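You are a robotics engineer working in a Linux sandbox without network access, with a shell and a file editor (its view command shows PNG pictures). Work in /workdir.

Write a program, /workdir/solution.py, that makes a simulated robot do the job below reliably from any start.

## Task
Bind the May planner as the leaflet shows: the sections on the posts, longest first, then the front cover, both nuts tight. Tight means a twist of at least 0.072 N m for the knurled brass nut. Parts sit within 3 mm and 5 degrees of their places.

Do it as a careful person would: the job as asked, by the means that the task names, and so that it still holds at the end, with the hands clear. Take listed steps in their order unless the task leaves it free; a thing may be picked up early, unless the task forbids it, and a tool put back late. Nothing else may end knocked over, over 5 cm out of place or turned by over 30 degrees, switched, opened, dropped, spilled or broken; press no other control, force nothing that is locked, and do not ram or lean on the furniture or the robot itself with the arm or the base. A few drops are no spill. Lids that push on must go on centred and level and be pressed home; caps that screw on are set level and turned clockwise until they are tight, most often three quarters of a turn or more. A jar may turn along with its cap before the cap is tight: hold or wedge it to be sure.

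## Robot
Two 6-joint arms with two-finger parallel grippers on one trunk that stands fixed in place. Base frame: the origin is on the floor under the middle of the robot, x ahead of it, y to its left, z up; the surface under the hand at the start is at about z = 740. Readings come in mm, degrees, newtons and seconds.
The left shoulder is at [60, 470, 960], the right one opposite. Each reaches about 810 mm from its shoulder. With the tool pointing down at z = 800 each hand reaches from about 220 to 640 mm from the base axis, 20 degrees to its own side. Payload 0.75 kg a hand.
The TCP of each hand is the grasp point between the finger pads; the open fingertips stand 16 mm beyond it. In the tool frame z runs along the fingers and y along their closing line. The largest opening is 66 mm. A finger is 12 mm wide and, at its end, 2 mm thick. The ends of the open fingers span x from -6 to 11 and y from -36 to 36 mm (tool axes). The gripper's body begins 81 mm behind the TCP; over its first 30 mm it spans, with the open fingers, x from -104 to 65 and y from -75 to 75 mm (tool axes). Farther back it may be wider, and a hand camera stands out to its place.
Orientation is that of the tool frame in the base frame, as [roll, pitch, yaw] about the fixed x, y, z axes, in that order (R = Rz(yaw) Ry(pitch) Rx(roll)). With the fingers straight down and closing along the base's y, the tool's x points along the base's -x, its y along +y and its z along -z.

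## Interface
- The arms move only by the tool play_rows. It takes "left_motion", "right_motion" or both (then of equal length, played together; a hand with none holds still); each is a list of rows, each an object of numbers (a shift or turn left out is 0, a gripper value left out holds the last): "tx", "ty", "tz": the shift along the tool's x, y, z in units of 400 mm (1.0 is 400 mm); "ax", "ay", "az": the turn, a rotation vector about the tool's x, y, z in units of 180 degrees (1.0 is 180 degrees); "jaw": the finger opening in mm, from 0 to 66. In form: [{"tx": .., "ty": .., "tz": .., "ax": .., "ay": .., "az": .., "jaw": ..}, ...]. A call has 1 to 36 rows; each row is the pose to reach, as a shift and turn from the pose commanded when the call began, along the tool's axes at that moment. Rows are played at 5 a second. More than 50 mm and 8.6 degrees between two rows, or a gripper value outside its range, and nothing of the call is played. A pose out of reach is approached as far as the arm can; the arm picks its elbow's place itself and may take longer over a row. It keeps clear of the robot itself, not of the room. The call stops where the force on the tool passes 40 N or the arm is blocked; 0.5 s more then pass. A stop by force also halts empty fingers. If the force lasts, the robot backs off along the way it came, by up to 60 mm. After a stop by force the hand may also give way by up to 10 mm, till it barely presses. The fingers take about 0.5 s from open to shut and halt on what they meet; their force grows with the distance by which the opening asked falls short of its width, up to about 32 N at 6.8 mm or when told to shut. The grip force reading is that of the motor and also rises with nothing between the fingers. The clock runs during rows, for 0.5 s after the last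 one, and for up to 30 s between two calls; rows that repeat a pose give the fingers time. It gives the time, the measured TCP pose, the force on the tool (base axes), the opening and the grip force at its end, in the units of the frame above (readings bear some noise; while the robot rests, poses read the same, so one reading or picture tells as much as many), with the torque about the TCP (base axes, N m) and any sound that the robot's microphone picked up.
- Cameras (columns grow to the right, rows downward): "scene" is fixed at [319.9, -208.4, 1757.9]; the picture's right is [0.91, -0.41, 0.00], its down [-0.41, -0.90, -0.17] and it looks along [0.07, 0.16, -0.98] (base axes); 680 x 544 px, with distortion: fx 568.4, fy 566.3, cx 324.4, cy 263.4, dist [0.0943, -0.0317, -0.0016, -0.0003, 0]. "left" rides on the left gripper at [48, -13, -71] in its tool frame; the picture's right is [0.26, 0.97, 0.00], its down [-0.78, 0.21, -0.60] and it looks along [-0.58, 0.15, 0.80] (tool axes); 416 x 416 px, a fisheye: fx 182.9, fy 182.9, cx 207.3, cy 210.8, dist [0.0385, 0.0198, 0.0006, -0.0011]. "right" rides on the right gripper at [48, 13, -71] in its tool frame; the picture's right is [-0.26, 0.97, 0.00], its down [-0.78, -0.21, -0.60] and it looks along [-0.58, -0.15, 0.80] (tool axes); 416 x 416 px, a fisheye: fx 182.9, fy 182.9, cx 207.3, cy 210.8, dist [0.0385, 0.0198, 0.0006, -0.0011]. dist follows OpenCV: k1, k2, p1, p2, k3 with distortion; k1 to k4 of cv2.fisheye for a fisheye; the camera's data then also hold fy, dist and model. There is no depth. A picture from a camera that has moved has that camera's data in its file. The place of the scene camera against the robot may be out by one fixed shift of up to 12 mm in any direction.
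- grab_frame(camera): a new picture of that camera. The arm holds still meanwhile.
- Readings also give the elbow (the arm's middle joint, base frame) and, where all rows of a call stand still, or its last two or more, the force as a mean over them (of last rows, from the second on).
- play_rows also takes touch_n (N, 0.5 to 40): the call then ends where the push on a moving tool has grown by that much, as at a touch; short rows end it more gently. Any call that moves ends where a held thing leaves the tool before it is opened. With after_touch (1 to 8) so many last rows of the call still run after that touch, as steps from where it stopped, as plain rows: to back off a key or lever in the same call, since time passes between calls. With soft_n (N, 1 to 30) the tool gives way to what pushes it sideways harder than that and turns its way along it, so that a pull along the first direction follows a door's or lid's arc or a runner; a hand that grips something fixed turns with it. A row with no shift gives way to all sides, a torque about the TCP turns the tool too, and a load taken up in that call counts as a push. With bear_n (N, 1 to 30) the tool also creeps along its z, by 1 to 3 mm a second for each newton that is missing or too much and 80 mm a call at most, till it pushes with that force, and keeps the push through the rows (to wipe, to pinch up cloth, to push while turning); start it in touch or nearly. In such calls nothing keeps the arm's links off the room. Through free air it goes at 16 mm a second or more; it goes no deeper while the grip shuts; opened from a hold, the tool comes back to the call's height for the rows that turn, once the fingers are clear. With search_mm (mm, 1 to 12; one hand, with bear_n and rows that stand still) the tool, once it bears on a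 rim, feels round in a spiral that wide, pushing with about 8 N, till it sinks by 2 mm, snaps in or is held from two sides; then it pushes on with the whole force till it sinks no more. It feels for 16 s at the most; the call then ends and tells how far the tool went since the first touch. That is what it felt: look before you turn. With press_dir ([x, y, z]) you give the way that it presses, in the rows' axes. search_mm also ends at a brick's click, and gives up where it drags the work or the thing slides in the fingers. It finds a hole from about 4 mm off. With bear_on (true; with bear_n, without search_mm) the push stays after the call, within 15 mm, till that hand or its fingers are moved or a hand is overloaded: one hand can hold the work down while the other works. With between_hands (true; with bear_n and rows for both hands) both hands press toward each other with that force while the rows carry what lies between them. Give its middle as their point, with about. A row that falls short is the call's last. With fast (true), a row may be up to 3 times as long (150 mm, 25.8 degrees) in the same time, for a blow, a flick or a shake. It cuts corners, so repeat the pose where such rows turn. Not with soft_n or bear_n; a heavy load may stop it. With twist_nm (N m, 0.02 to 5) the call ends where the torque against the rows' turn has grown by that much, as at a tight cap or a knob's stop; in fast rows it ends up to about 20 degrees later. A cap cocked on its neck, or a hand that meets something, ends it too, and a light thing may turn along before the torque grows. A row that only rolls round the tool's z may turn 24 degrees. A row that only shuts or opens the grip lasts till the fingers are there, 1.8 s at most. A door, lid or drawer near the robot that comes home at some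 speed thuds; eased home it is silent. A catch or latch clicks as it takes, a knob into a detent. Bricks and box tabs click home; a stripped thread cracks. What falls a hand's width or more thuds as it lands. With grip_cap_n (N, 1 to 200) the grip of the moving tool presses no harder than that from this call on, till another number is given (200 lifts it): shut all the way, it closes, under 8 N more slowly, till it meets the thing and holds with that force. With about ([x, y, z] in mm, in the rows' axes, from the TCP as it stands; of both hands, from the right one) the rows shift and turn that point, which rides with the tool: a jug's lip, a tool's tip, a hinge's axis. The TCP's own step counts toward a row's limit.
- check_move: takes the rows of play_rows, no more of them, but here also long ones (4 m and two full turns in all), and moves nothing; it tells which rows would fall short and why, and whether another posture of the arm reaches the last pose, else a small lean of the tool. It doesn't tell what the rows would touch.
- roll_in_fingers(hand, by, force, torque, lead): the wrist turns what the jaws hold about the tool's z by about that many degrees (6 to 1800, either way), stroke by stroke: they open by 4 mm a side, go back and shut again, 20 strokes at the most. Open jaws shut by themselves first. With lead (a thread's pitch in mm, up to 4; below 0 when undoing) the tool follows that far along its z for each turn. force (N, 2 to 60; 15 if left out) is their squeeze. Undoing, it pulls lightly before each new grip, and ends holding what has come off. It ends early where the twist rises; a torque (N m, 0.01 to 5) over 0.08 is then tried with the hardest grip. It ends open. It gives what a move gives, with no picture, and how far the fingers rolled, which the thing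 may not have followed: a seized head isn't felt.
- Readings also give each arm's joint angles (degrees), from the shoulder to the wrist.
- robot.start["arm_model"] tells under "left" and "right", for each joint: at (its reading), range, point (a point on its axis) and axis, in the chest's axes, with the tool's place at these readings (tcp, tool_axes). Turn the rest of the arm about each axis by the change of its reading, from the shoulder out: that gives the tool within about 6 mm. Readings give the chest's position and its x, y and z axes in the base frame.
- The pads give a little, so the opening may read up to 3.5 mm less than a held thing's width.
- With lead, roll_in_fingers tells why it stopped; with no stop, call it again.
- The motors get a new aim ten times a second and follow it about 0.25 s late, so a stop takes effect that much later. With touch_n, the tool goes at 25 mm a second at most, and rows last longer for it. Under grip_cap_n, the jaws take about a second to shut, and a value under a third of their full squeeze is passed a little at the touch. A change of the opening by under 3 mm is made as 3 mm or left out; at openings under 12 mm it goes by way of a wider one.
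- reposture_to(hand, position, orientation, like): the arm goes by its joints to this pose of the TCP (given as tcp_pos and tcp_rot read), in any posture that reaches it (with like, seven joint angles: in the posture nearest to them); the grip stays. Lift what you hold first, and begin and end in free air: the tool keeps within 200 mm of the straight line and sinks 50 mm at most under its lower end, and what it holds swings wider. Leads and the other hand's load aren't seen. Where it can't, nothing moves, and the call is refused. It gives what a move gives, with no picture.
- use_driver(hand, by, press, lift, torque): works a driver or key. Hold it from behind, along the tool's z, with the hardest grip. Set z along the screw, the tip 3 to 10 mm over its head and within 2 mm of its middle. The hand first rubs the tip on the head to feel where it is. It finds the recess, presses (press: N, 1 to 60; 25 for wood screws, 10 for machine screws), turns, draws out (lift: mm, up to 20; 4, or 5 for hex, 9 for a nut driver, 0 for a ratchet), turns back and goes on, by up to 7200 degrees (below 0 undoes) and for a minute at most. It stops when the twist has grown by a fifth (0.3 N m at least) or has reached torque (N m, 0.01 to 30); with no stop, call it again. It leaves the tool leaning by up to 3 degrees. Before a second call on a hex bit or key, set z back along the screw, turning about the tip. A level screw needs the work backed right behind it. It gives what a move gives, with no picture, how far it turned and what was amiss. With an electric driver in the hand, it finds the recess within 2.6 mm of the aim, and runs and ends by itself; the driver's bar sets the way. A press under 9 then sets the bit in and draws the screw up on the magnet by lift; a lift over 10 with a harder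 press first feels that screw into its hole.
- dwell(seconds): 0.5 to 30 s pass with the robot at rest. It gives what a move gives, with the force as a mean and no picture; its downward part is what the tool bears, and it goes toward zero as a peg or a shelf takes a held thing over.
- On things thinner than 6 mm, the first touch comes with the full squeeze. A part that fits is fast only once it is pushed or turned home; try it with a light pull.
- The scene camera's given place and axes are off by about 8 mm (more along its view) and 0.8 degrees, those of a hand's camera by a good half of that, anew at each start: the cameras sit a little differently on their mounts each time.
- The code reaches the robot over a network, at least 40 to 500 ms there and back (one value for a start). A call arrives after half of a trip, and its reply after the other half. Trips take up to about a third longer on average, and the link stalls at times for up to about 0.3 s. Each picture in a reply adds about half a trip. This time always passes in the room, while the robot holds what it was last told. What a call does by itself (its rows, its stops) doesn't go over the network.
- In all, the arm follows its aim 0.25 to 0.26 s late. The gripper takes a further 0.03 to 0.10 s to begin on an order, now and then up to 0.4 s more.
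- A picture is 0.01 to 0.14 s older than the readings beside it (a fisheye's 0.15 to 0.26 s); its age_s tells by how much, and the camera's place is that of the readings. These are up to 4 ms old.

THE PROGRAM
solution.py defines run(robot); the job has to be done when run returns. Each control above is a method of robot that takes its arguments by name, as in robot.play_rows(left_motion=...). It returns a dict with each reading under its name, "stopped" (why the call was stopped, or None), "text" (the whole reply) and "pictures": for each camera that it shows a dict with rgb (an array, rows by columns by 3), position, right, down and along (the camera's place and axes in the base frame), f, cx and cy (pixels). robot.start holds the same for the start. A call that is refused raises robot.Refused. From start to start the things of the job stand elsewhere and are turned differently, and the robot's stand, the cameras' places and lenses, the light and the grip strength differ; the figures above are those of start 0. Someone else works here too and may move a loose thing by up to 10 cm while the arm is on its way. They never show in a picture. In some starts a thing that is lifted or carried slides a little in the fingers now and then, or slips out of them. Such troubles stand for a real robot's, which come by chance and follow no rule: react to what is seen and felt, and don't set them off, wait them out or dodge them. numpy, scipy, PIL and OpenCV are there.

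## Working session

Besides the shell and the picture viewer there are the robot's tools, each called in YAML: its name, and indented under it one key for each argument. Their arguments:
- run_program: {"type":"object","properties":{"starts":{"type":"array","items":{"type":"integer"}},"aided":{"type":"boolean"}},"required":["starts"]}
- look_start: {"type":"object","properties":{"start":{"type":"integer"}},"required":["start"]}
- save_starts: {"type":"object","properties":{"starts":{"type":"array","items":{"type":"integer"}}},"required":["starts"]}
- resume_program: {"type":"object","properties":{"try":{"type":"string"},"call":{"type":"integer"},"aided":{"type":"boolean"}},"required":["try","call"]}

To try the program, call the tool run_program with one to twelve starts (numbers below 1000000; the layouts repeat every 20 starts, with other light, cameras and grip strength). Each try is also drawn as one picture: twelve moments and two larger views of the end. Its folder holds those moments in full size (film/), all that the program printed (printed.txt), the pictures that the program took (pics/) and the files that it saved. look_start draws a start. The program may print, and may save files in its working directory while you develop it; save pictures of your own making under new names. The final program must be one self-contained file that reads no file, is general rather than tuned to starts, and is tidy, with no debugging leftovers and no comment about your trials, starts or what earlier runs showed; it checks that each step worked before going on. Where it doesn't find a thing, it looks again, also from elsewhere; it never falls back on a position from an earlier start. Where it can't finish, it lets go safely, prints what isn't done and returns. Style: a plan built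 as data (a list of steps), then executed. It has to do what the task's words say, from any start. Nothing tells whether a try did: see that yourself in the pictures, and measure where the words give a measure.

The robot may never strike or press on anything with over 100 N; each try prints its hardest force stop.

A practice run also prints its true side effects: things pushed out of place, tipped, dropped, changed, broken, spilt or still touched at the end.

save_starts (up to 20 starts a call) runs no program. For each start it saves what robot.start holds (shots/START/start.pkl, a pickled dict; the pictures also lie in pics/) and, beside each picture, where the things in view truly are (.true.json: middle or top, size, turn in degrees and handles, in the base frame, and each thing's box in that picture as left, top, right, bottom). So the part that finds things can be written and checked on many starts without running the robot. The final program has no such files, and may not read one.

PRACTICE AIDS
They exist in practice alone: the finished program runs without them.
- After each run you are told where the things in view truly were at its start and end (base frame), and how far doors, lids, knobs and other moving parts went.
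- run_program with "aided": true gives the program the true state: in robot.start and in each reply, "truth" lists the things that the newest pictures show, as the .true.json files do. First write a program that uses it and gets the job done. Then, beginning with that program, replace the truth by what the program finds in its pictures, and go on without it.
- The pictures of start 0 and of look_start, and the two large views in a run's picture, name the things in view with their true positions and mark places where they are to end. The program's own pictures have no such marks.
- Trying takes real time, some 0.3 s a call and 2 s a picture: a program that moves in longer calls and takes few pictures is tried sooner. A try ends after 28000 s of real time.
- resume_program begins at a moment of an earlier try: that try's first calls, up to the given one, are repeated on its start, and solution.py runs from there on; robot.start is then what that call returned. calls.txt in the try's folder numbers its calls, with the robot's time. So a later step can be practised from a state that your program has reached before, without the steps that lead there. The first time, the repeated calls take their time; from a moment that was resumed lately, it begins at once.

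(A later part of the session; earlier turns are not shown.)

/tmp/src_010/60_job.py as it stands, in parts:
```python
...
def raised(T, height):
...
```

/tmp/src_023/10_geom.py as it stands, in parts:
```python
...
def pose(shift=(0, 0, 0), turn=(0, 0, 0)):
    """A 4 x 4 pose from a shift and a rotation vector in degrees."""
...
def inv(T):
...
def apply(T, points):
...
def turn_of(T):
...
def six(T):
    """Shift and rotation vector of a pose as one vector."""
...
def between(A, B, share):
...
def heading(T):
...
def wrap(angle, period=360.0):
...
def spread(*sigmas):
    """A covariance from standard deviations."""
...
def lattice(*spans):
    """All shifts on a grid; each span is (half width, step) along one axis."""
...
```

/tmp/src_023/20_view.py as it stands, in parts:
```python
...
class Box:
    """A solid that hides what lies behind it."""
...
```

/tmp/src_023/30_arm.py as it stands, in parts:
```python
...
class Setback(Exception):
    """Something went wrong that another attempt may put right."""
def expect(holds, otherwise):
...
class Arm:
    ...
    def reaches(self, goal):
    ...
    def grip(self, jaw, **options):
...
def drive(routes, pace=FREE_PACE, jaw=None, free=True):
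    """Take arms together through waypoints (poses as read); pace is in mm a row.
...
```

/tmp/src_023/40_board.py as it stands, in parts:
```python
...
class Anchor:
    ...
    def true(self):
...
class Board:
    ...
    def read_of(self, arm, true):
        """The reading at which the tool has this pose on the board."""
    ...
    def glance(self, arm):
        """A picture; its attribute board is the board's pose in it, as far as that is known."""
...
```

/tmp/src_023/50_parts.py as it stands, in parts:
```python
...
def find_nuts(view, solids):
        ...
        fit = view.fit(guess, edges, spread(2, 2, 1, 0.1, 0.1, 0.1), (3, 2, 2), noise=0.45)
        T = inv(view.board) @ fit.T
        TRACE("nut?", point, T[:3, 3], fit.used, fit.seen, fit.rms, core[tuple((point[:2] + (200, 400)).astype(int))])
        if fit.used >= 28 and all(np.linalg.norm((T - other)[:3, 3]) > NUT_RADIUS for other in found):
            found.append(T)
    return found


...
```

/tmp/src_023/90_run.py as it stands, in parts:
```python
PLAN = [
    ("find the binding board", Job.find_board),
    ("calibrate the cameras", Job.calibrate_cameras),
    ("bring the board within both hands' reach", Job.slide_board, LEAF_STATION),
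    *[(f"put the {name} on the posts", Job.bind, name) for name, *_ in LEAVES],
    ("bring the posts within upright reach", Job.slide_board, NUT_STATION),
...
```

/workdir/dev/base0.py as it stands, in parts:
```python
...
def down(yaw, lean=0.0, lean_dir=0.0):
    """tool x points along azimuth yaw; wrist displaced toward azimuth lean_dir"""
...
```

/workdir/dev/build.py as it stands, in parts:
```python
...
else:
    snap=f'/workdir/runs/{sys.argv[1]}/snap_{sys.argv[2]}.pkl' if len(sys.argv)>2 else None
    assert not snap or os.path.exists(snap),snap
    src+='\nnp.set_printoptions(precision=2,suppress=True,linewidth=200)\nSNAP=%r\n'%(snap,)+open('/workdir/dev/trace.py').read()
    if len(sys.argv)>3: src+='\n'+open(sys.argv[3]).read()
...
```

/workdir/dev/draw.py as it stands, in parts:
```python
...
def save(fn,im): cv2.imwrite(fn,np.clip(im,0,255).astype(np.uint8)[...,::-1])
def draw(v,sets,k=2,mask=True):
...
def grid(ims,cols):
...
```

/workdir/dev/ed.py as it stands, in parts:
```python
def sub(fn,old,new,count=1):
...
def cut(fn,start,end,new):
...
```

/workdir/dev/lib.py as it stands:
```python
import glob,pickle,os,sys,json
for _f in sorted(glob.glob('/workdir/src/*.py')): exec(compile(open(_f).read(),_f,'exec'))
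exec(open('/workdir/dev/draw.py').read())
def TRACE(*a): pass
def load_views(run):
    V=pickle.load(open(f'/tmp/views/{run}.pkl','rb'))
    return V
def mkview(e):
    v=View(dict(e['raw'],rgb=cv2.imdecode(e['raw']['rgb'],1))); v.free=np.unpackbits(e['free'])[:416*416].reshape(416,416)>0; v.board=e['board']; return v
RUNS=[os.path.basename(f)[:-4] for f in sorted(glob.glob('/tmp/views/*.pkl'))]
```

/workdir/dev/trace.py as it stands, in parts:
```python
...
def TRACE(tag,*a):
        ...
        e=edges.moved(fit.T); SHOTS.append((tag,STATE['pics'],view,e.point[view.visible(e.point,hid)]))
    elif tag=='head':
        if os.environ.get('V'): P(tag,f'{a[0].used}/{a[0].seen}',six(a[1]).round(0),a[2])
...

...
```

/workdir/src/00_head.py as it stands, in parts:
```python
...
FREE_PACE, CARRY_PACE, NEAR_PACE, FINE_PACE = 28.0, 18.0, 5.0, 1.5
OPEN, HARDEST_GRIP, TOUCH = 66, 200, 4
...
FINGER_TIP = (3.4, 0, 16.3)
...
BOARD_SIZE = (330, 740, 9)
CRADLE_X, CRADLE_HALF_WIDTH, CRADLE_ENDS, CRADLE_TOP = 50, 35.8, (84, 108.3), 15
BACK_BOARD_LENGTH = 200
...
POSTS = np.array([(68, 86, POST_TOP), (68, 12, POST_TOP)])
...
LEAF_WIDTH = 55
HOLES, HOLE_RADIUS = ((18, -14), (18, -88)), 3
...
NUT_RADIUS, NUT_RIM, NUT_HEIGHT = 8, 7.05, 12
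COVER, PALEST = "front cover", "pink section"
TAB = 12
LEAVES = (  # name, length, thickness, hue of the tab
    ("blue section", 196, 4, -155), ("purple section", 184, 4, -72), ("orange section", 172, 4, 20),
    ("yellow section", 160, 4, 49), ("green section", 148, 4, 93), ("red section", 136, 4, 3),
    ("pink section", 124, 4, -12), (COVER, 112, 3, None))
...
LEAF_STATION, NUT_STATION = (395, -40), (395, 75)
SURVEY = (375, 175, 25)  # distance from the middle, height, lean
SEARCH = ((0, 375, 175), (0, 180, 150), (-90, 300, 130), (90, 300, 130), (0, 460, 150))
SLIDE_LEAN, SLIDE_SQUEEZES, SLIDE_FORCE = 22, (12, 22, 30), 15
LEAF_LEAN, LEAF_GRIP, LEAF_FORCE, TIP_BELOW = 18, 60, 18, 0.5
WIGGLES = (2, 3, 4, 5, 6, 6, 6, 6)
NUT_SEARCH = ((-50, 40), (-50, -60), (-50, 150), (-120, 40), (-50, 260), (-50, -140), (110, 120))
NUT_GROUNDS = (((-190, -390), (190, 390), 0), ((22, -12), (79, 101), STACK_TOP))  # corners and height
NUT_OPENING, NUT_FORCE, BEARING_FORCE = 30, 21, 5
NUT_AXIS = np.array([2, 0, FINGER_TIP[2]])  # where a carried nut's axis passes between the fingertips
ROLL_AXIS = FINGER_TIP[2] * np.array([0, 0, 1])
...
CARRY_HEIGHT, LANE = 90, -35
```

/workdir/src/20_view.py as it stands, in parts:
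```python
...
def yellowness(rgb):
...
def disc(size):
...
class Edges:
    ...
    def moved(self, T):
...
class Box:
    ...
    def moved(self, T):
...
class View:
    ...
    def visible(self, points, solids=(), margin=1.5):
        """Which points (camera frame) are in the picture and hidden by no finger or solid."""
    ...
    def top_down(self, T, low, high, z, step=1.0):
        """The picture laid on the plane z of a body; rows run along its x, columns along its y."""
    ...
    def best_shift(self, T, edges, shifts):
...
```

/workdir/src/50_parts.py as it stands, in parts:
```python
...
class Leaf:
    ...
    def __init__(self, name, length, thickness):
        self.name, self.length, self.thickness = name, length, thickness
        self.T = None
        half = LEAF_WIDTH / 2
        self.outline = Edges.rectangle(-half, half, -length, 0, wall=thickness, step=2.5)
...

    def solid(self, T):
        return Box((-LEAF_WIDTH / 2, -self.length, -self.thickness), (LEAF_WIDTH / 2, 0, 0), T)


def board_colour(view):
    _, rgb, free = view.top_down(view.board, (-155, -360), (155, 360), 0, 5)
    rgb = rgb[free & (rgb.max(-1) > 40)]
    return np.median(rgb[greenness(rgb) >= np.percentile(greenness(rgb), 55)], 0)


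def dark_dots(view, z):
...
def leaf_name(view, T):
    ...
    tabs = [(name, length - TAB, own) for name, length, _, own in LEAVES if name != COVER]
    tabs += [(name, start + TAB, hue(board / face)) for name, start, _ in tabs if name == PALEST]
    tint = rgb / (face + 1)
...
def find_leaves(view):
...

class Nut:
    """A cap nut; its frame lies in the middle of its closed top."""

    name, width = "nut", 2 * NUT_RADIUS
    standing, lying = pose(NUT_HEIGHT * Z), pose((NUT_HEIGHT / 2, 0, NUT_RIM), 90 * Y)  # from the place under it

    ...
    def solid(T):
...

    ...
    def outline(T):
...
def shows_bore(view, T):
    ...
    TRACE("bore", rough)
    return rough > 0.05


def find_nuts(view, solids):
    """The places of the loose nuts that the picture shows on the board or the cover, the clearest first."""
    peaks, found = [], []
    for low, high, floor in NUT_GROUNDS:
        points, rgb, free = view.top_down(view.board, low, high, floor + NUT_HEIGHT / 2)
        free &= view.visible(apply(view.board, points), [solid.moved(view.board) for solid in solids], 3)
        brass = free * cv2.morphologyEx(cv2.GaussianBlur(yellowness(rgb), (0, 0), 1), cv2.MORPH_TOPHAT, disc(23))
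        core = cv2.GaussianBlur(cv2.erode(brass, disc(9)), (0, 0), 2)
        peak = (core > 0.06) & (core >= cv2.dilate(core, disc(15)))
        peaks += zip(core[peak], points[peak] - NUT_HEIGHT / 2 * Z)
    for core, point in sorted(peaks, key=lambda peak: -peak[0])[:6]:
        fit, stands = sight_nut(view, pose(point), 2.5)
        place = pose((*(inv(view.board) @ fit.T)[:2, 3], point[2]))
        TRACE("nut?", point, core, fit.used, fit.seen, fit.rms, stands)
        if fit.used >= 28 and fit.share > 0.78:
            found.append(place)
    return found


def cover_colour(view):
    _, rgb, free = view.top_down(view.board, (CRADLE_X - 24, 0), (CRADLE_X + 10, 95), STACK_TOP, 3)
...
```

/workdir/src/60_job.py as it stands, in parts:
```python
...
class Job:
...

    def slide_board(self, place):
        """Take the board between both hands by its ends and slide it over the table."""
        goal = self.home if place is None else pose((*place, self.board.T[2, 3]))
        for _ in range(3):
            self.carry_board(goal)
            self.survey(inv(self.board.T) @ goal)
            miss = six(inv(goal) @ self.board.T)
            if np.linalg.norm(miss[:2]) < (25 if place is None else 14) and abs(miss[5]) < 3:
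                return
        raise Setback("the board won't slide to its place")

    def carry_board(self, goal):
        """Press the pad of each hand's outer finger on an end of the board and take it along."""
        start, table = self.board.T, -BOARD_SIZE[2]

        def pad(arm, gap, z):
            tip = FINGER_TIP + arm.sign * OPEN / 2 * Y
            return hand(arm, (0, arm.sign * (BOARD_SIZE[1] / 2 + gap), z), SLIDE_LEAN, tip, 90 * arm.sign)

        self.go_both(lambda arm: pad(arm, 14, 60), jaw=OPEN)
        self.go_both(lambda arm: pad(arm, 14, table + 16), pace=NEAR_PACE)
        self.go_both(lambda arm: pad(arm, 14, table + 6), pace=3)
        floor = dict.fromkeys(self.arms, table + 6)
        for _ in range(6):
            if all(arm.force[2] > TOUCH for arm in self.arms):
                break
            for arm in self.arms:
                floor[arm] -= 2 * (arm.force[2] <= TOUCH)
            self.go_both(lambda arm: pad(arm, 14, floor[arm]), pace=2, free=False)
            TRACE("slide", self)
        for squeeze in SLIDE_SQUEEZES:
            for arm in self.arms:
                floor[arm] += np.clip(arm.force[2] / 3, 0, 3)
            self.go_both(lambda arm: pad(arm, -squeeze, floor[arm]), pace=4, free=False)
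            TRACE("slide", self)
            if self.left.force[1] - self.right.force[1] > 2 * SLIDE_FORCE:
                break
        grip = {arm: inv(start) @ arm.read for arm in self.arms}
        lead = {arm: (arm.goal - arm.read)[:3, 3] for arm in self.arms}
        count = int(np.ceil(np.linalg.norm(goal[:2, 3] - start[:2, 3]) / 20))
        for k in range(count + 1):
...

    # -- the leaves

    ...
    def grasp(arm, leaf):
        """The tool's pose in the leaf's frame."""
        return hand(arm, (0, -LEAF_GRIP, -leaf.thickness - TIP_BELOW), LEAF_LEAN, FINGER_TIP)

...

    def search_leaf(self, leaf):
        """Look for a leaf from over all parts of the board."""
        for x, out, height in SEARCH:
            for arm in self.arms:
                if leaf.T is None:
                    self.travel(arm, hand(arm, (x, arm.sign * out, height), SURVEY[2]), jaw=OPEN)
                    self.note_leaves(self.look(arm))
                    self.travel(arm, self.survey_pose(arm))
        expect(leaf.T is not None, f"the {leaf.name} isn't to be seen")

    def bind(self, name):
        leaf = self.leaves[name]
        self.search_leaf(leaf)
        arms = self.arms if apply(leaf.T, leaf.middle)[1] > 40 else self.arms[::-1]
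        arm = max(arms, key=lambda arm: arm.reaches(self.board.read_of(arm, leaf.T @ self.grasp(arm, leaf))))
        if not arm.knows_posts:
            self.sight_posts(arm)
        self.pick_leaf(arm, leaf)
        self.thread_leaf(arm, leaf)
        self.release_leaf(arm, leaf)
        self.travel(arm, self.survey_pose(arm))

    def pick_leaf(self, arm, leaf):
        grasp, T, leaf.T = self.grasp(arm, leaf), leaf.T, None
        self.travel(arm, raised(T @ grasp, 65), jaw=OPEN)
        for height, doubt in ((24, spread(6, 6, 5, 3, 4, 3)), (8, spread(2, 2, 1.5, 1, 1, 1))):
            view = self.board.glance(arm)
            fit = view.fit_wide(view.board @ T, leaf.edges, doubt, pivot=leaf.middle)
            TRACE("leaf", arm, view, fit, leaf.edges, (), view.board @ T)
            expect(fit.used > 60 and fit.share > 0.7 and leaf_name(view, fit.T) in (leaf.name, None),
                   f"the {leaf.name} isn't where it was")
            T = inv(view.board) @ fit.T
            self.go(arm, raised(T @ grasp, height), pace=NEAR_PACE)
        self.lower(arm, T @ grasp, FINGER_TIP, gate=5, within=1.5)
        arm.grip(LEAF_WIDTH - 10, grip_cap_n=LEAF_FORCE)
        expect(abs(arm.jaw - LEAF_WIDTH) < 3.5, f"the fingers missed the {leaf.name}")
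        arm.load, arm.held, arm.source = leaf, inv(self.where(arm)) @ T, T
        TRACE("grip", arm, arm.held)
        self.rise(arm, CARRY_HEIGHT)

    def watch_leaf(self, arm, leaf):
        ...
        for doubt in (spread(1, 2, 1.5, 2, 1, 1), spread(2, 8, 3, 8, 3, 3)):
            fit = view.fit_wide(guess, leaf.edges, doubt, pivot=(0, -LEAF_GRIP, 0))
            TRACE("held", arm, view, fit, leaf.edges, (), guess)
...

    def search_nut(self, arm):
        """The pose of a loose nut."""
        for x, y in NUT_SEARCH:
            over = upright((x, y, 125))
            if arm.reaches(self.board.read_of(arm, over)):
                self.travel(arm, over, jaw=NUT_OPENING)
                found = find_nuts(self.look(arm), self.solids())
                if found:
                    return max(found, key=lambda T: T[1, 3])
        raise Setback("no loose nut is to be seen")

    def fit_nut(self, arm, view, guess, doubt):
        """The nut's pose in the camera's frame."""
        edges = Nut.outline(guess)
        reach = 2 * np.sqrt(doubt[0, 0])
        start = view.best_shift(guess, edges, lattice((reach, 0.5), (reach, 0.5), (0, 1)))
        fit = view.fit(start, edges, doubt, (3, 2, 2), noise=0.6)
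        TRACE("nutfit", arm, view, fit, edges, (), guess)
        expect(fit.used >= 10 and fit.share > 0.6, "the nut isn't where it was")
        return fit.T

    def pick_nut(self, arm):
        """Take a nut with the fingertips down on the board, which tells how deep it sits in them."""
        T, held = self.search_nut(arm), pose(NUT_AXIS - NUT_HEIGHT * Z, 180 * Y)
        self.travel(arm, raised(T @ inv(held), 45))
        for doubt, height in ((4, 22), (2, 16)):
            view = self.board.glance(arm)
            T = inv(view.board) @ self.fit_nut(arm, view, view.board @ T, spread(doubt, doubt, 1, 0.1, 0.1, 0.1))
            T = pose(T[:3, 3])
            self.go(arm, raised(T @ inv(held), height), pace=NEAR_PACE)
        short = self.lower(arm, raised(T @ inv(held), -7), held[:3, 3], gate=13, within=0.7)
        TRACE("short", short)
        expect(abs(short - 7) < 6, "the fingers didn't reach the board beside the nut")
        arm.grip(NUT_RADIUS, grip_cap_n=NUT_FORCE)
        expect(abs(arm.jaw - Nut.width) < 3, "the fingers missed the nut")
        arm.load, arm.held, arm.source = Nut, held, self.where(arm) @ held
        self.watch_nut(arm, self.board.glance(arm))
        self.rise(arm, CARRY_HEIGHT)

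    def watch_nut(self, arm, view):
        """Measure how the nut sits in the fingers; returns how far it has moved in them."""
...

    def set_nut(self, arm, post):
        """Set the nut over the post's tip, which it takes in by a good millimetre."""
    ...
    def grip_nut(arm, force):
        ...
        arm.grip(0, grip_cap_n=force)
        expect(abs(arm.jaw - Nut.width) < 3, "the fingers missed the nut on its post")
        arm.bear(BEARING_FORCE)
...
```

```bash
cd /workdir && python dev/calls.py 023_start35 630 640 left | cut -c1-160 | head -12; cat > /tmp/e.py <<'EOF'
exec(open('/workdir/dev/ed.py').read())
cut('50_parts.py','def find_nuts','def cover_colour','''def find_nuts(view, solids):
    """The places of the loose nuts that the picture shows on the board or on the cover."""
    near, far = CRADLE_ENDS
    blocks = [Box((CRADLE_X - CRADLE_HALF_WIDTH, y, 0), (CRADLE_X + CRADLE_HALF_WIDTH, y + far - near, CRADLE_TOP))
              for y in (near, -far)]
    solids, found = [solid.moved(view.board) for solid in solids + blocks], []
    for low, high, floor in NUT_GROUNDS:
        points, rgb, free = view.top_down(view.board, low, high, floor + NUT_HEIGHT / 2)
        free &= view.visible(apply(view.board, points), solids, 3)
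        brass = free * cv2.morphologyEx(cv2.GaussianBlur(yellowness(rgb), (0, 0), 1), cv2.MORPH_TOPHAT, disc(23))
        core = cv2.GaussianBlur(cv2.erode(brass, disc(9)), (0, 0), 2)
        for x, y, _ in points[(core > 0.1) & (core >= cv2.dilate(core, disc(15)))][:6]:
            fit, stands = sight_nut(view, pose((x, y, floor)), 2.5)
            TRACE("nut?", (x, y, floor), core[int(x - low[0]), int(y - low[1])], fit.used, fit.seen, fit.rms, stands)
            if fit.used >= 24 and fit.share > 0.6:
                found.append(pose((*(inv(view.board) @ fit.T)[:2, 3], floor)))
    return found


''')
sub('00_head.py','((-190, -390), (190, 390), 0)','((-165, -200), (165, 200), 0)')
sub('00_head.py','NUT_AXIS =','NUT_CLEARING, CLEARING_YAW, TUMBLE, NUT_LEAN = (-75, 150, 0), 45, (30, -45), 25\nNUT_AXIS =')
sub('50_parts.py','name, width = "nut", 2 * NUT_RADIUS','name, width = "nut", 2 * NUT_RIM')
cut('60_job.py','    def search_nut','    def set_nut','''    def search_nut(self, arm):
        """The place of a loose nut."""
        for x, y in NUT_SEARCH:
            over = upright((x, y, 125))
            if arm.reaches(self.board.read_of(arm, over)):
                self.travel(arm, over, jaw=NUT_OPENING)
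                found = find_nuts(self.look(arm), self.solids())
                if found:
                    return max(found, key=lambda place: place[1, 3])
        raise Setback("no loose nut is to be seen")

    @staticmethod
    def pinch(place, lean):
        """The tool's pose round a nut at this place: it closes along the place's y and leans toward its x."""
        return place @ pose(NUT_HEIGHT / 2 * Z, (180 + lean) * Y) @ pose(NUT_HEIGHT / 2 * Z - NUT_AXIS)

    def take_nut(self, arm, place, lean):
        """Grip a loose nut with the fingertips down beside it, which tells how deep it sits in them.

        Returns whether it stood on its open end.
        """
        yaw, floor = heading(place), place[2, 3]
        self.travel(arm, raised(self.pinch(place, lean), 110))
        self.look(arm)
        self.go(arm, raised(self.pinch(place, lean), 45), pace=CARRY_PACE)
        for doubt, height in ((4, 24), (2, 18)):
            view = self.board.glance(arm)
            fit, stands = sight_nut(view, place, doubt)
            expect(fit.used >= 20 and fit.share > 0.6, "the nut isn't where it was")
            seen = inv(view.board) @ fit.T
            place = pose((*seen[:2, 3], floor), (yaw + (0 if stands else wrap(heading(seen) - yaw, 90))) * Z)
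            self.go(arm, raised(self.pinch(place, lean), height), pace=NEAR_PACE)
        short = self.lower(arm, raised(self.pinch(place, lean), -7), NUT_AXIS, gate=15, within=0.7)
        TRACE("short", short, stands, six(place))
        expect(abs(short - 7) < 6, "the fingers didn't get down beside the nut")
        arm.grip(NUT_RADIUS, grip_cap_n=NUT_FORCE)
        expect(abs(arm.jaw - Nut.width) < 3.5, "the fingers missed the nut")
        arm.load, arm.held = Nut, pose(NUT_AXIS - NUT_HEIGHT * Z, 180 * Y)
        arm.source = self.where(arm) @ arm.held
        return not shows_bore(view, fit.T @ Nut.standing) and stands

    def put_nut(self, arm, place, lean):
        self.travel(arm, raised(self.pinch(place, lean), 25))
        TRACE("put", self.lower(arm, raised(self.pinch(place, lean), -15), NUT_AXIS), arm.jaw)
        arm.grip(NUT_OPENING)
        arm.load = None

    def pick_nut(self, arm):
        """Lift a nut, open end down. One that has fallen over is taken into the clear and tumbled upright."""
        place, clearing = self.search_nut(arm), pose(NUT_CLEARING, CLEARING_YAW * Z)
        x, y, floor = place[:3, 3] - CRADLE_X * X
        lean = NUT_LEAN * np.sign(x) * (floor == 0 and abs(x) < LEAF_WIDTH and abs(y) < BACK_BOARD_LENGTH * 0.6)
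        for _ in range(6):
            ready = self.take_nut(arm, place, lean)
            if ready and not lean:
                self.watch_nut(arm, self.board.glance(arm))
                return self.rise(arm, CARRY_HEIGHT)
            by_its_ends = arm.jaw < (NUT_HEIGHT + Nut.width) / 2
            self.put_nut(arm, *((clearing @ pose(turn=-90 * Z), 0) if by_its_ends else (clearing, lean)))
            if not ready:
                self.take_nut(arm, clearing, TUMBLE[0])
                self.put_nut(arm, clearing, TUMBLE[1])
            place, lean = clearing, 0
        raise Setback("the nut won't stand upright")

    @staticmethod
    def watch_nut(arm, view):
        """Measure how the nut sits in the fingers; returns how far it has moved in them."""
        view.free, before = view.lens, arm.held
        fit = fit_nut(view, inv(arm.mount) @ before, spread(1.5, 0.2, 0.2, 0.1, 0.1, 0.1))
        TRACE("nutfit", arm, view, fit, Nut.outline(fit.T), (), inv(arm.mount) @ before)
        expect(abs(arm.jaw - Nut.width) < 3.5 and fit.share > 0.5, "the nut can't be made out in the fingers")
        arm.held = arm.mount @ fit.T
        TRACE("in hand", arm.held[:3, 3])
        return np.linalg.norm((arm.held - before)[:3, 3])

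''')
sub('60_job.py','abs(arm.jaw - Nut.width) < 3, "the fingers missed the nut on','abs(arm.jaw - Nut.width) < 3.5, "the fingers missed the nut on')
EOF
python /tmp/e.py; cat > /tmp/n3.py <<'EOF'
exec(open('/workdir/dev/lib.py').read())
import re,collections
OUT=[]
def TRACE(tag,*a):
    if tag in('nut?','bore'): OUT.append(a)
R=[];H=[]; miss=0; tot=0
for run_ in RUNS:
    V=load_views(run_); true=[]
    for e in V:
        nf=[f for f in e['fits'] if f[0]=='nutfit']
        if nf:
            v=mkview(e)
            if e['jaw']>20:
                P=apply(inv(v.board)@nf[0][1],(0,0,-6))*(1,1,0); true.append(P); OUT.clear()
                fit,st=sight_nut(v,pose(P),2); shows_bore(v,fit.T@Nut.standing); R.append((run_,e['n'],st,OUT[-1][0],fit.share))
            else:
                v.free=v.lens; g=nf[0][1]@pose((0.7,0,0)); f=fit_nut(v,g,spread(1.5,.2,.2,.1,.1,.1)); H.append((*(inv(nf[0][1])@f.T)[:3,3],f.share,nf[0][2]/nf[0][3]))
    for e in V:
        v=mkview(e); eye=inv(v.board)[:3,3]
        nf=[f for f in e['fits'] if f[0]=='nutfit']
        if not nf and abs(e['jaw']-30)<2 and eye[2]>185 and eye[0]<0 and len(e['stack'])==8 and run_>'021':
            solids=[Leaf(n,L,t).solid(e['leaves'][n]) for n,L,t,_ in LEAVES]+[Nut.solid(pose((*POSTS[0,:2],58)))]; OUT.clear()
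            F=find_nuts(v,solids); tot+=1
            for p,c,u,s,r,st in OUT:
                ok=u>=24 and u>.6*s; real=any(np.linalg.norm(np.array(p)-t)<12 for t in true)
                if ok!=real: print(run_,e['n'],np.array(p).astype(int),'%.2f'%c,u,s,'FALSE' if ok else 'REJECTED')
            if not F: miss+=1; print(run_,e['n'],'none',end='; ')
print(tot,miss)
ly=[r for r in R if r[0]=='023_start35' and r[1]>99]; stn=[r for r in R if r not in ly]
print('standing',sum(r[2] for r in stn),len(stn),np.percentile([r[3] for r in stn],(0,50,90,100))*100,min(r[4] for r in stn)); print('lying',[(r[2],round(r[3],2),round(r[4],2)) for r in ly])
print(np.percentile(H,(0,5,50,95,100),axis=0))
EOF
python /tmp/n3.py | cut -c1-400
```

```text
630 play n3 t[0.43 0.52 1.5 ] a[-0.16  0.11 -0.01] jaw  -> [357.0, 159.4, 764.6] [179.0, 1.8, 177.6] F [-0.4, 1.4, 6.4] T 0.0 w 30.1 
631 play n6 t[0. 0. 0.] a[0. 0. 0.] jaw8.0 {'grip_cap_n': 21} -> [356.9, 157.1, 764.6] [179.2, 2.1, 177.6] F [0.1, -0.4, 6.3] T -0.01 w 11.5 
632 play n6 t[0. 0. 0.] a[0. 0. 0.] jaw36.5  -> [358.2, 161.9, 764.6] [178.6, 1.7, 177.8] F [-2.1, 4.2, 10.3] T -0.06 w 36.0 
633 play n3 t[ -6.11  -3.06 -27.87] a[ 0.9  -0.97  0.25] jaw  -> [358.1, 161.6, 778.5] [178.5, 1.5, 177.5] F [-1.2, 0.0, -0.2] T 0.0 w 36.8 
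634 play n7 t[ -1.84   1.59 -59.28] a[-0.   -0.01 -0.02] jaw  -> [358.2, 162.1, 836.2] [178.3, 1.5, 177.8] F [0.4, 0.8, -1.0] T -0.04 w 36.8 
635 play n21 t[-31.2  294.91 -78.67] a[ 17.72  19.93 -89.53] jaw66.0  -> [396.2, 447.6, 922.3] [-179.9, -24.1, -92.5] F [0.1, -0.3, -0.8] T -0.02 w 65.5 
636 play   -> [396.4, 447.7, 922.6] [-179.9, -24.1, -92.5] F [-1.2, -0.7, -0.3] T -0.03 w 65.5 
637 play   -> [396.4, 447.7, 922.9] [-179.8, -24.1, -92.5] F [0.6, 0.3, -0.7] T -0.02 w 65.5 
638 play n4 t[-2.1  -1.45  6.54] a[-1.59 -0.8  -0.12] jaw66.0  -> [398.8, 449.0, 920.4] [179.1, -23.3, -92.0] F [-1.5, -0.6, 0.0] T 0.0 w 65.5 
639 grab_frame
640 grab_frame
021_start9 116 none; 021_start9 117 [124 -33   0] 0.24 31 48 FALSE
021_start9 117 [140 -30   0] 0.14 35 54 FALSE
021_start9 118 none; 021_start9 119 [158  38   0] 0.15 26 36 FALSE
021_start9 120 [126 -95   0] 0.29 30 44 FALSE
021_start9 124 none; 021_start9 125 [124 -33   0] 0.24 35 52 FALSE
021_start9 125 [140 -29   0] 0.14 35 52 FALSE
021_start9 126 none; 021_start9 127 none; 021_start9 128 [126 -95   0] 0.29 45 52 FALSE
021_start9 132 none; 021_start9 133 [125 -33   0] 0.26 29 48 FALSE
021_start9 133 [140 -30   0] 0.15 35 54 FALSE
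021_start9 134 none; 021_start9 135 [164  38   0] 0.16 26 36 FALSE
021_start9 136 [126 -95   0] 0.29 34 46 FALSE
021_start9 140 none; 021_start9 141 [125 -33   0] 0.23 29 48 FALSE
021_start9 141 [141 -30   0] 0.14 35 52 FALSE
021_start9 142 none; 021_start9 143 none; 021_start9 144 [126 -95   0] 0.29 31 44 FALSE
95 10
standing 106 106 [0.58 1.31 1.98 3.31] 0.7380952380952381
lying [(False, np.float64(0.11), 0.72), (False, np.float64(0.14), 0.69), (False, np.float64(0.11), 0.74), (False, np.float64(0.12), 0.79), (False, np.float64(0.12), 0.72), (False, np.float64(0.12), 0.79), (False, np.float64(0.12), 0.72), (False, np.float64(0.15), 0.79), (False, np.float64(0.12), 0.69), (False, np.float64(0.12), 0.76)]
[[-0.14 -0.18 -0.24  0.34  0.39]
 [-0.08 -0.06 -0.15  0.8   0.85]
 [ 0.01  0.04 -0.03  0.89  0.97]
 [ 0.08  0.15  0.11  0.96  1.  ]
 [ 0.12  0.36  0.16  0.98  1.  ]]
```

```bash
cd /workdir && cat > /tmp/e.py <<'EOF'
exec(open('/workdir/dev/ed.py').read())
sub('50_parts.py','return rough > 0.05','return rough > 0.06')
sub('60_job.py','< 3.5 and fit.share > 0.5, "the nut can','< 3.5 and fit.share > 0.6, "the nut can')
sub('50_parts.py','''        self.T = None
''','''        self.T, self.grips = None, list(LEAF_GRIPS)
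''')
sub('00_head.py','LEAF_LEAN, LEAF_GRIP, LEAF_FORCE, TIP_BELOW = 18, 60, 18, 0.5','LEAF_LEAN, LEAF_GRIPS, LEAF_FORCE, TIP_BELOW = 18, (60, 85, 40), 18, 0.5')
sub('60_job.py','return hand(arm, (0, -LEAF_GRIP, ','return hand(arm, (0, -leaf.grips[0], ')
sub('60_job.py','pivot=(0, -LEAF_GRIP, 0))','pivot=(0, -leaf.grips[0], 0))')
sub('60_job.py','''        self.lower(arm, T @ grasp, FINGER_TIP, gate=5, within=1.5)
''','''        short = self.lower(arm, T @ grasp, FINGER_TIP, gate=5, within=1.5)
        TRACE("short", short, six(T))
        if short > leaf.thickness + 2:
            leaf.grips.append(leaf.grips.pop(0))
            raise Setback(f"something is in the fingers' way beside the {leaf.name}")
''')
sub('50_parts.py','''class Nut:''','''def find_fallen(view, leaf, top):
    """The pose on the board of a leaf that has fallen on or against a stack of this height, or None."""
    half = LEAF_WIDTH / 2
    props = np.array([(CRADLE_X - half, top), (CRADLE_X + half, top), POSTS[0, ::2]])
    shifts, fits = lattice((75, 3), (36, 4), (0, 1)) + (CRADLE_X - 5, BACK_BOARD_LENGTH / 2 - leaf.length / 2, 0), []
    for roll in np.radians(np.arange(-20, 76, 7)):
        across = props[:, 0] - shifts[:, :1]
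        rest = np.where(abs(across) < half * np.cos(roll), props[:, 1] - across * np.tan(roll), 0)
        shifts[:, 2] = np.maximum(rest.max(1), half * abs(np.sin(roll)))
        for yaw in (-8, 0, 8):
            T = pose(turn=yaw * Z) @ pose(turn=-np.degrees(roll) * Y) @ pose((0, leaf.length / 2, leaf.thickness))
            guess = view.best_shift(view.board, leaf.edges[::3].moved(T), shifts) @ T
            fits.append(view.fit(guess, leaf.edges, spread(4, 4, 4, 4, 6, 5), (9, 6, 4, 3, 2), pivot=leaf.middle))
    for fit in sorted(fits, key=lambda fit: -fit.used * fit.share)[:12]:
        TRACE("fallen", view, fit, leaf, leaf_name(view, fit.T))
        if fit.used > 60 and fit.share > 0.6 and leaf_name(view, fit.T) == leaf.name:
            return inv(view.board) @ fit.T
    return None


class Nut:''')
cut('60_job.py','    def slide_board','    # -- the leaves','''    def slide_board(self, place):
        """Take the board between both hands by its ends and slide it over the table."""
        goal = self.home if place is None else pose((*place, self.board.T[2, 3]))

        def pad(arm, gap, z):
            end = (0, arm.sign * (BOARD_SIZE[1] / 2 + gap), z - BOARD_SIZE[2])
            return hand(arm, end, SLIDE_LEAN, FINGER_TIP + arm.sign * OPEN / 2 * Y, 90 * arm.sign)

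        for _ in range(3):
            self.go_both(lambda arm: pad(arm, 14, 70), jaw=OPEN)
            self.drag(pad, goal, SLIDE_FORCE)
            self.survey(inv(self.board.T) @ goal)
            miss = six(inv(goal) @ self.board.T)
            if np.linalg.norm(miss[:2]) < (25 if place is None else 14) and abs(miss[5]) < 3:
                return
        raise Setback("the board won't slide to its place")

    def drag(self, pad, goal, force):
        """Press a finger of each hand on an end of something and move it as the board would move to the goal.

        pad(arm, gap, z) is the tool's pose with the fingertip that far from the end and over the ground.
        """
        self.go_both(lambda arm: pad(arm, 14, 16), pace=NEAR_PACE)
        self.go_both(lambda arm: pad(arm, 14, 6), pace=3)
        start, floor = self.board.T, dict.fromkeys(self.arms, 6)
        for _ in range(6):
            if all(arm.force[2] > TOUCH for arm in self.arms):
                break
            for arm in self.arms:
                floor[arm] -= 2 * (arm.force[2] <= TOUCH)
            self.go_both(lambda arm: pad(arm, 14, floor[arm]), pace=2, free=False)
            TRACE("slide", self)
        for squeeze in force * np.array([0.8, 1.45, 2]):
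            for arm in self.arms:
                floor[arm] += np.clip(arm.force[2] / 3, 0, 3)
            self.go_both(lambda arm: pad(arm, -squeeze, floor[arm]), pace=4, free=False)
            TRACE("slide", self)
            if self.left.force[1] - self.right.force[1] > 2 * force:
                break
        grip = {arm: inv(start) @ arm.read for arm in self.arms}
        lead = {arm: (arm.goal - arm.read)[:3, 3] for arm in self.arms}
        count = int(np.ceil(np.linalg.norm(goal[:2, 3] - start[:2, 3]) / 20))
        for k in range(count + 1):
            T = between(start, goal, min(1, (k + 1) / count))
            drive({arm: [pose(lead[arm]) @ T @ grip[arm]] for arm in self.arms}, pace=4, free=False)
            miss = {arm: (T @ grip[arm] - arm.read)[:3, 3] for arm in self.arms}
            TRACE("slide", self, miss)
            for arm in self.arms:
                along = np.mean([m[1] for m in miss.values()])
                lead[arm] += 0.7 * np.clip((miss[arm][0], along, miss[arm][2] + arm.force[2] / 8), -8, 8)
        drive({arm: [pose(10 * arm.sign * goal[:3, 1] + 2 * Z) @ arm.read] for arm in self.arms}, pace=4, free=False)
        TRACE("slide", self)
        drive({arm: [raised(arm.goal, 70)] for arm in self.arms}, pace=CARRY_PACE)

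''')
sub('00_head.py','SLIDE_LEAN, SLIDE_SQUEEZES, SLIDE_FORCE = 22, (12, 22, 30), 15','SLIDE_LEAN, SLIDE_FORCE, DRAG_LEAN, DRAG_FORCE = 22, 15, 30, 7')
sub('00_head.py','SEARCH = ((0, 375, 175), (0, 180, 150),','SEARCH = ((-50, 110, 110), (0, 375, 175), (20, 180, 130),')
cut('60_job.py','    def search_leaf','        arms = self.arms if','''    def search_leaf(self, leaf):
        """Look for a leaf from over all parts of the board."""
        leaf.T, top = None, self.seat(leaf)[2, 3] - leaf.thickness
        for x, out, height in SEARCH:
            for arm in self.arms:
                self.travel(arm, hand(arm, (x, arm.sign * out, height), SURVEY[2]), jaw=OPEN)
                view = self.look(arm)
                self.travel(arm, self.survey_pose(arm))
                leaf.T = find_fallen(view, leaf, top)
                if leaf.T is None:
                    self.note_leaves(view)
                if leaf.T is not None:
                    return
        raise Setback(f"the {leaf.name} isn't to be seen")

    def free_leaf(self, leaf):
        """Take a leaf that lies or leans against the stack by its ends and draw it off to the lane."""
        middle = apply(leaf.T, -leaf.length / 2 * Y)
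        place = pose((min(middle[0] - 10, 1), middle[1], 0), heading(leaf.T) * Z)

        def pad(arm, gap, z):
            return place @ hand(arm, (0, arm.sign * (leaf.length / 2 + gap), z), DRAG_LEAN, FINGER_TIP, 90 * arm.sign)

        self.go_both(lambda arm: pad(arm, 14, 100), jaw=0)
        for arm in self.arms:
            self.look(arm)
        self.drag(pad, self.board.T @ pose((LANE - 15 - middle[0]) * X), DRAG_FORCE)
        leaf.T = None
        self.survey()

    def locate_leaf(self, leaf):
        """See to it that the leaf's place is known and that the fingers have room beside it."""
        for _ in range(3):
            if leaf.T is None or leaf.near_cradle():
                self.search_leaf(leaf)
            if not leaf.near_cradle() or leaf.corners()[:, 2].min() > CRADLE_TOP - 5:
                return
            self.free_leaf(leaf)
        raise Setback(f"the {leaf.name} won't come away from the stack")

    def bind(self, name):
        leaf = self.leaves[name]
        self.locate_leaf(leaf)
''')
sub('50_parts.py','''        return Box((-LEAF_WIDTH / 2, -self.length, -self.thickness), (LEAF_WIDTH / 2, 0, 0), T)
''','''        return Box((-LEAF_WIDTH / 2, -self.length, -self.thickness), (LEAF_WIDTH / 2, 0, 0), T)

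    def corners(self):
        return apply(self.T, [(x, y, -self.thickness) for x in (-LEAF_WIDTH / 2, LEAF_WIDTH / 2) for y in (0, -self.length)])

    def near_cradle(self):
        x, y, _ = apply(self.T, self.middle)
        return LANE + 5 < x < CRADLE_X + LEAF_WIDTH / 2 and abs(y) < CRADLE_ENDS[1]
''')
EOF
python /tmp/e.py
python - <<'EOF'
s=open('/workdir/dev/build.py').read()
s=s.replace("if len(sys.argv)>2 else None","if len(sys.argv)>2 and sys.argv[1]!='-' else None")
open('/workdir/dev/build.py','w').write(s)
s=open('/workdir/dev/trace.py').read()
s=s.replace("""    elif tag=='head':""","""    elif tag=='sight':
        view,fits,best=a; c=lambda f:f.share*min(f.rms,1)+1-f.share
        if np.linalg.norm(best.T[:3,3])<170:
            P(tag,'S %.2f L %.2f'%(c(fits[0]),min(map(c,fits[1:]))),f'{best.used}/{best.seen}',six(inv(view.board)@best.T).round(1)[[0,1,2,5]])
            T=best.T@(Nut.standing if best is fits[0] else Nut.lying); SHOTS.append((tag,STATE['pics'],view,apply(T,Nut.outline(T).point)))
    elif tag=='fallen':
        view,fit,leaf,name=a; T=inv(view.board)@fit.T
        if STATE.get('fallen')!=(STATE['pics'],fit.used,name): P(tag,f'{fit.used}/{fit.seen} {fit.rms:.2f}',apply(T,leaf.middle).round(0),turn_of(T).round(0),name)
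        if not STATE.get('fallen') or STATE['fallen'][0]!=STATE['pics']: SHOTS.append((tag,STATE['pics'],view,apply(fit.T,leaf.edges.point)))
        STATE['fallen']=(STATE['pics'],fit.used,name)
    elif tag=='tab': pass
    elif tag=='head':""")
open('/workdir/dev/trace.py','w').write(s)
EOF
cat > /tmp/f1.py <<'EOF'
exec(open('/workdir/dev/lib.py').read())
import time
def TRACE(tag,*a):
    if tag=='fallen' and not seen:
        view,fit,leaf,name=a; T=inv(view.board)@fit.T; seen.append(1); print('  ',f'{fit.used}/{fit.seen} {fit.rms:.2f}',apply(T,leaf.middle).round(0),turn_of(T).round(0),name,end='')
        ims.append(draw(view,[(apply(fit.T,leaf.edges.point),(255,0,0))],1,False))
ims=[]
V=load_views('023_start36'); leaf=Leaf(COVER,112,3)
for e in [e for e in V if e['step']==11][3:18]:
    v=mkview(e); seen=[]; t=time.time(); print(e['n'],e['side'],inv(v.board)[:3,3].round(0),end=''); T=find_fallen(v,leaf,43); print(' ->',T is not None,'%.1fs'%(time.time()-t))
save('/tmp/m.png',grid(ims,5))
V=load_views('023_start37')
for e in V[:8]:
    print(e['n'],e['side'],list(find_leaves(mkview(e))))
EOF
python /tmp/f1.py
```

```text
78 right [  18. -349.  265.]   6/6 0.11 [45.  7. 21.] [ -1. -49.  -6.] None -> False 0.5s
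79 left [ 11. 358. 267.]   28/30 0.10 [13. 68. 42.] [  6. -63.  -4.] None -> False 0.6s
80 right [  16. -352.  264.]   9/18 0.34 [-36.   7.   7.] [  0.  -6. -11.] None -> False 0.4s
81 left [ 10. 158. 240.]   63/77 0.14 [12. 44. 32.] [  1. -63.  -1.] front cover -> True 0.7s
82 right [  12. -159.  239.]   52/59 0.09 [12. 38. 34.] [ -1. -64.   1.] front cover -> False 0.6s
83 left [-77. 280. 223.]   22/22 0.07 [12. 51. 31.] [  7. -64.  -1.] None -> False 0.5s
84 right [ -74. -275.  221.]   5/12 0.49 [-37.   7.  17.] [ -1. -33.  -9.] None -> False 0.5s
85 left [100. 285. 217.]   35/35 0.08 [28. 76. 64.] [  0. -65.  -0.] None -> False 0.6s
86 right [ 105. -271.  220.]   17/17 0.20 [35.  5. 19.] [  4. -27.   1.] front cover -> False 0.5s
87 left [ 12. 440. 236.]   0/0 inf [-29.   8.  12.] [ 1. 20. -8.] None -> False 0.2s
88 right [  15. -434.  235.]   0/0 inf [-29.   8.  12.] [ 1. 20. -8.] None -> False 0.2s
90 left [ 11. 360. 264.]   24/24 0.10 [14. 57. 39.] [  2. -60.  -1.] None -> False 0.6s
90 right [  13. -355.  261.]   7/15 0.37 [-34.   7.   4.] [ -0.  -1. -11.] None -> False 0.5s
91 left [ 12. 358. 266.]   25/25 0.08 [15. 64. 44.] [  4. -58.  -2.] None -> False 0.6s
92 right [  16. -353.  265.]   5/5 0.10 [39.  7. 24.] [  0. -57.  -3.] None -> False 0.5s
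2 left ['front cover', 'blue section', 'yellow section', 'green section']
2 right ['orange section', 'pink section', 'red section', 'purple section']
8 left ['front cover', 'blue section', 'green section', 'yellow section']
8 right ['purple section', 'orange section', 'red section']
10 left ['front cover', 'blue section', 'green section', 'yellow section']
10 right ['purple section', 'orange section', 'red section']
12 left ['front cover', 'blue section', 'green section', 'yellow section']
12 right ['purple section', 'pink section', 'orange section', 'red section']
```

View /tmp/m.png

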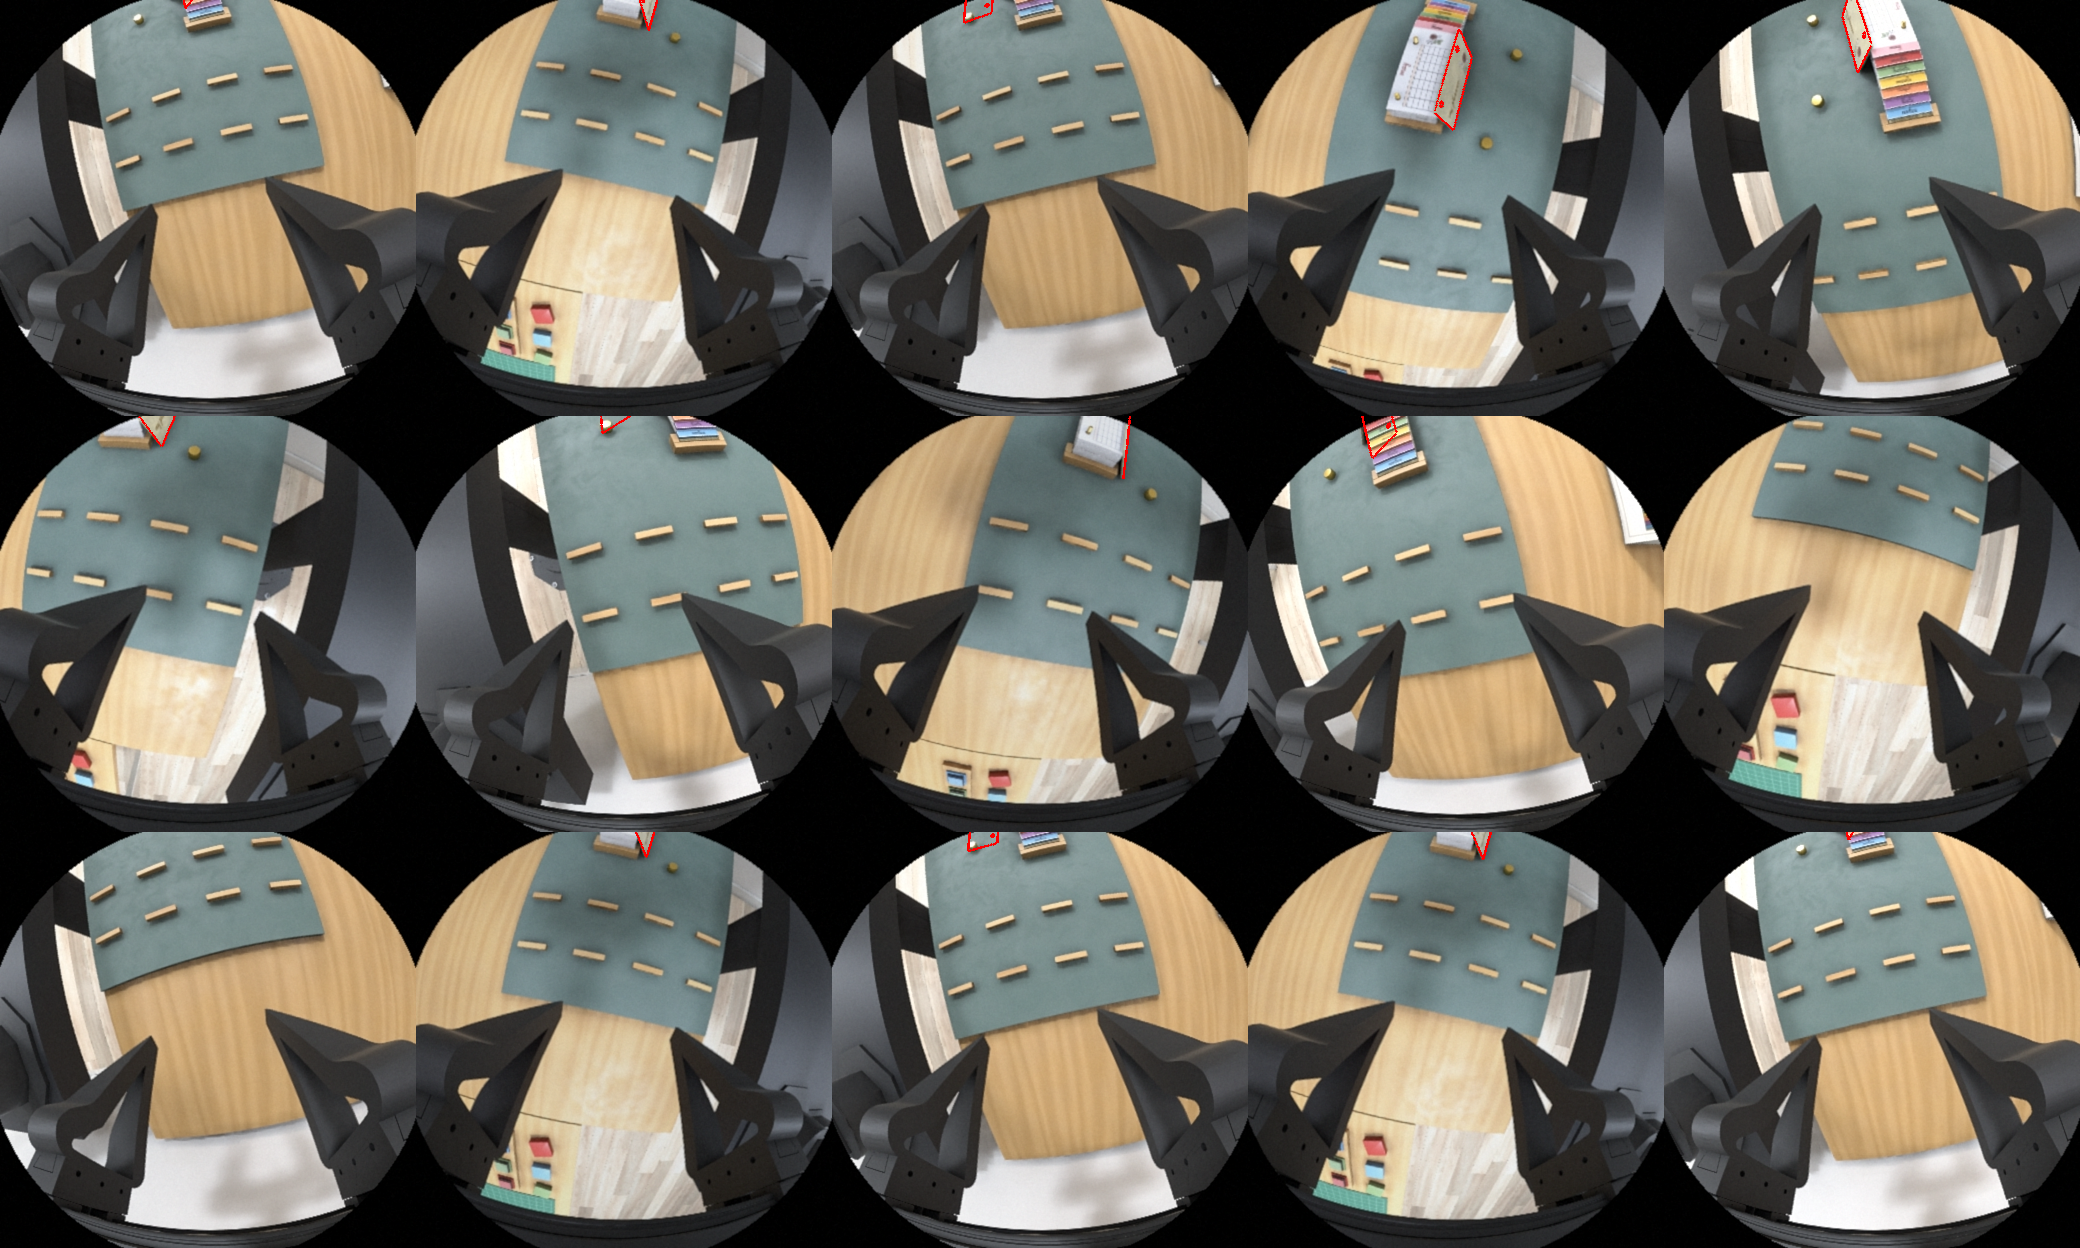

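```bash
cd /workdir && cat > /tmp/e.py <<'EOF'
exec(open('/workdir/dev/ed.py').read())
sub('50_parts.py','''        if fit.used > 60 and fit.share > 0.6 and leaf_name(view, fit.T) == leaf.name:
            return inv(view.board) @ fit.T
''','''        T = inv(view.board) @ fit.T
        tips = apply(inv(T), POSTS)
        pierced = abs(tips[0, 0]) < half - 4 and tips[0, 2] > 2 and abs(tips[:, :2] - HOLES).max() > 5
        if fit.used > 45 and fit.share > 0.6 and not pierced and leaf_name(view, fit.T) == leaf.name:
            return T
''')
sub('00_head.py','SEARCH = ((-50, 110, 110), (0, 375, 175), (20, 180, 130),','SEARCH = ((-30, 135, 150), (0, 375, 175), (40, 150, 130),')
EOF
python /tmp/e.py; cat > /tmp/f2.py <<'EOF'
exec(open('/workdir/dev/lib.py').read())
def TRACE(tag,*a):
    if tag=='tab': print('   tab',a[0],round(a[1]),end='')
    if tag=='head': print('  head',a[0].used,a[0].seen,a[1][:3,3].round(0),a[2])
V=load_views('023_start37')
for e in V[:8]:
    if e['side']=='right' and e['n'] in(8,12):
        v=mkview(e); print(e['n'],board_colour(v),hue(board_colour(v))); find_leaves(v)
EOF
python /tmp/f2.py
```

```text
8 [187.37 208.77 205.62] 172.16011738508502
   tab 142 170   tab 145 171  head 117 125 [ -40. -196.   23.] None
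   tab 142 170   tab 145 171  head 117 125 [ -40. -196.   23.] None
   tab 185 -70  head 110 121 [-125. -163.   19.] purple section
   tab 170 50  head 119 125 [  43. -173.   22.] orange section
   tab 139 1  head 106 123 [ 128. -187.   15.] red section
   tab 170 50  head 119 125 [  43. -173.   22.] orange section
12 [176.11 195.95 192.83] 171.59413545393375
   tab 185 -70  head 118 121 [-124. -165.   20.] purple section
   tab 140 169  head 117 125 [ -40. -196.   21.] pink section
   tab 140 169  head 117 125 [ -40. -196.   21.] pink section
   tab 170 41  head 118 123 [  43. -173.   21.] orange section
   tab 170 41  head 118 123 [  43. -173.   21.] orange section
   tab 139 1  head 96 122 [ 129. -187.   14.] red section
```

```bash
cd /workdir && cat > /tmp/e.py <<'EOF'
exec(open('/workdir/dev/ed.py').read())
sub('50_parts.py','start + TAB, hue(board / face)','start + TAB + 3, hue(board / face)')
EOF
python /tmp/e.py; cat > dev/e10.py <<'EOF'
NUT_CLEARING=(-95,105,0)
def drop(job,k):
    arm=job.left
    job.pick_nut(arm)
    if k is None: return job.put_nut(arm,pose((-60,50,0)),0)
    job.go(arm, job.pinch(pose((-55,65,55),(10+17*k)*Z),(-35,25,-20,-42)[k]))
    arm.grip(NUT_OPENING); arm.load=None
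PLAN[2:]=[("slide",Job.slide_board,NUT_STATION)]+[("drop",drop,k) for k in (0,1,2,3,None)]
ATTEMPTS=3
EOF
python dev/build.py - - dev/e10.py
```

```text
(no output)
```

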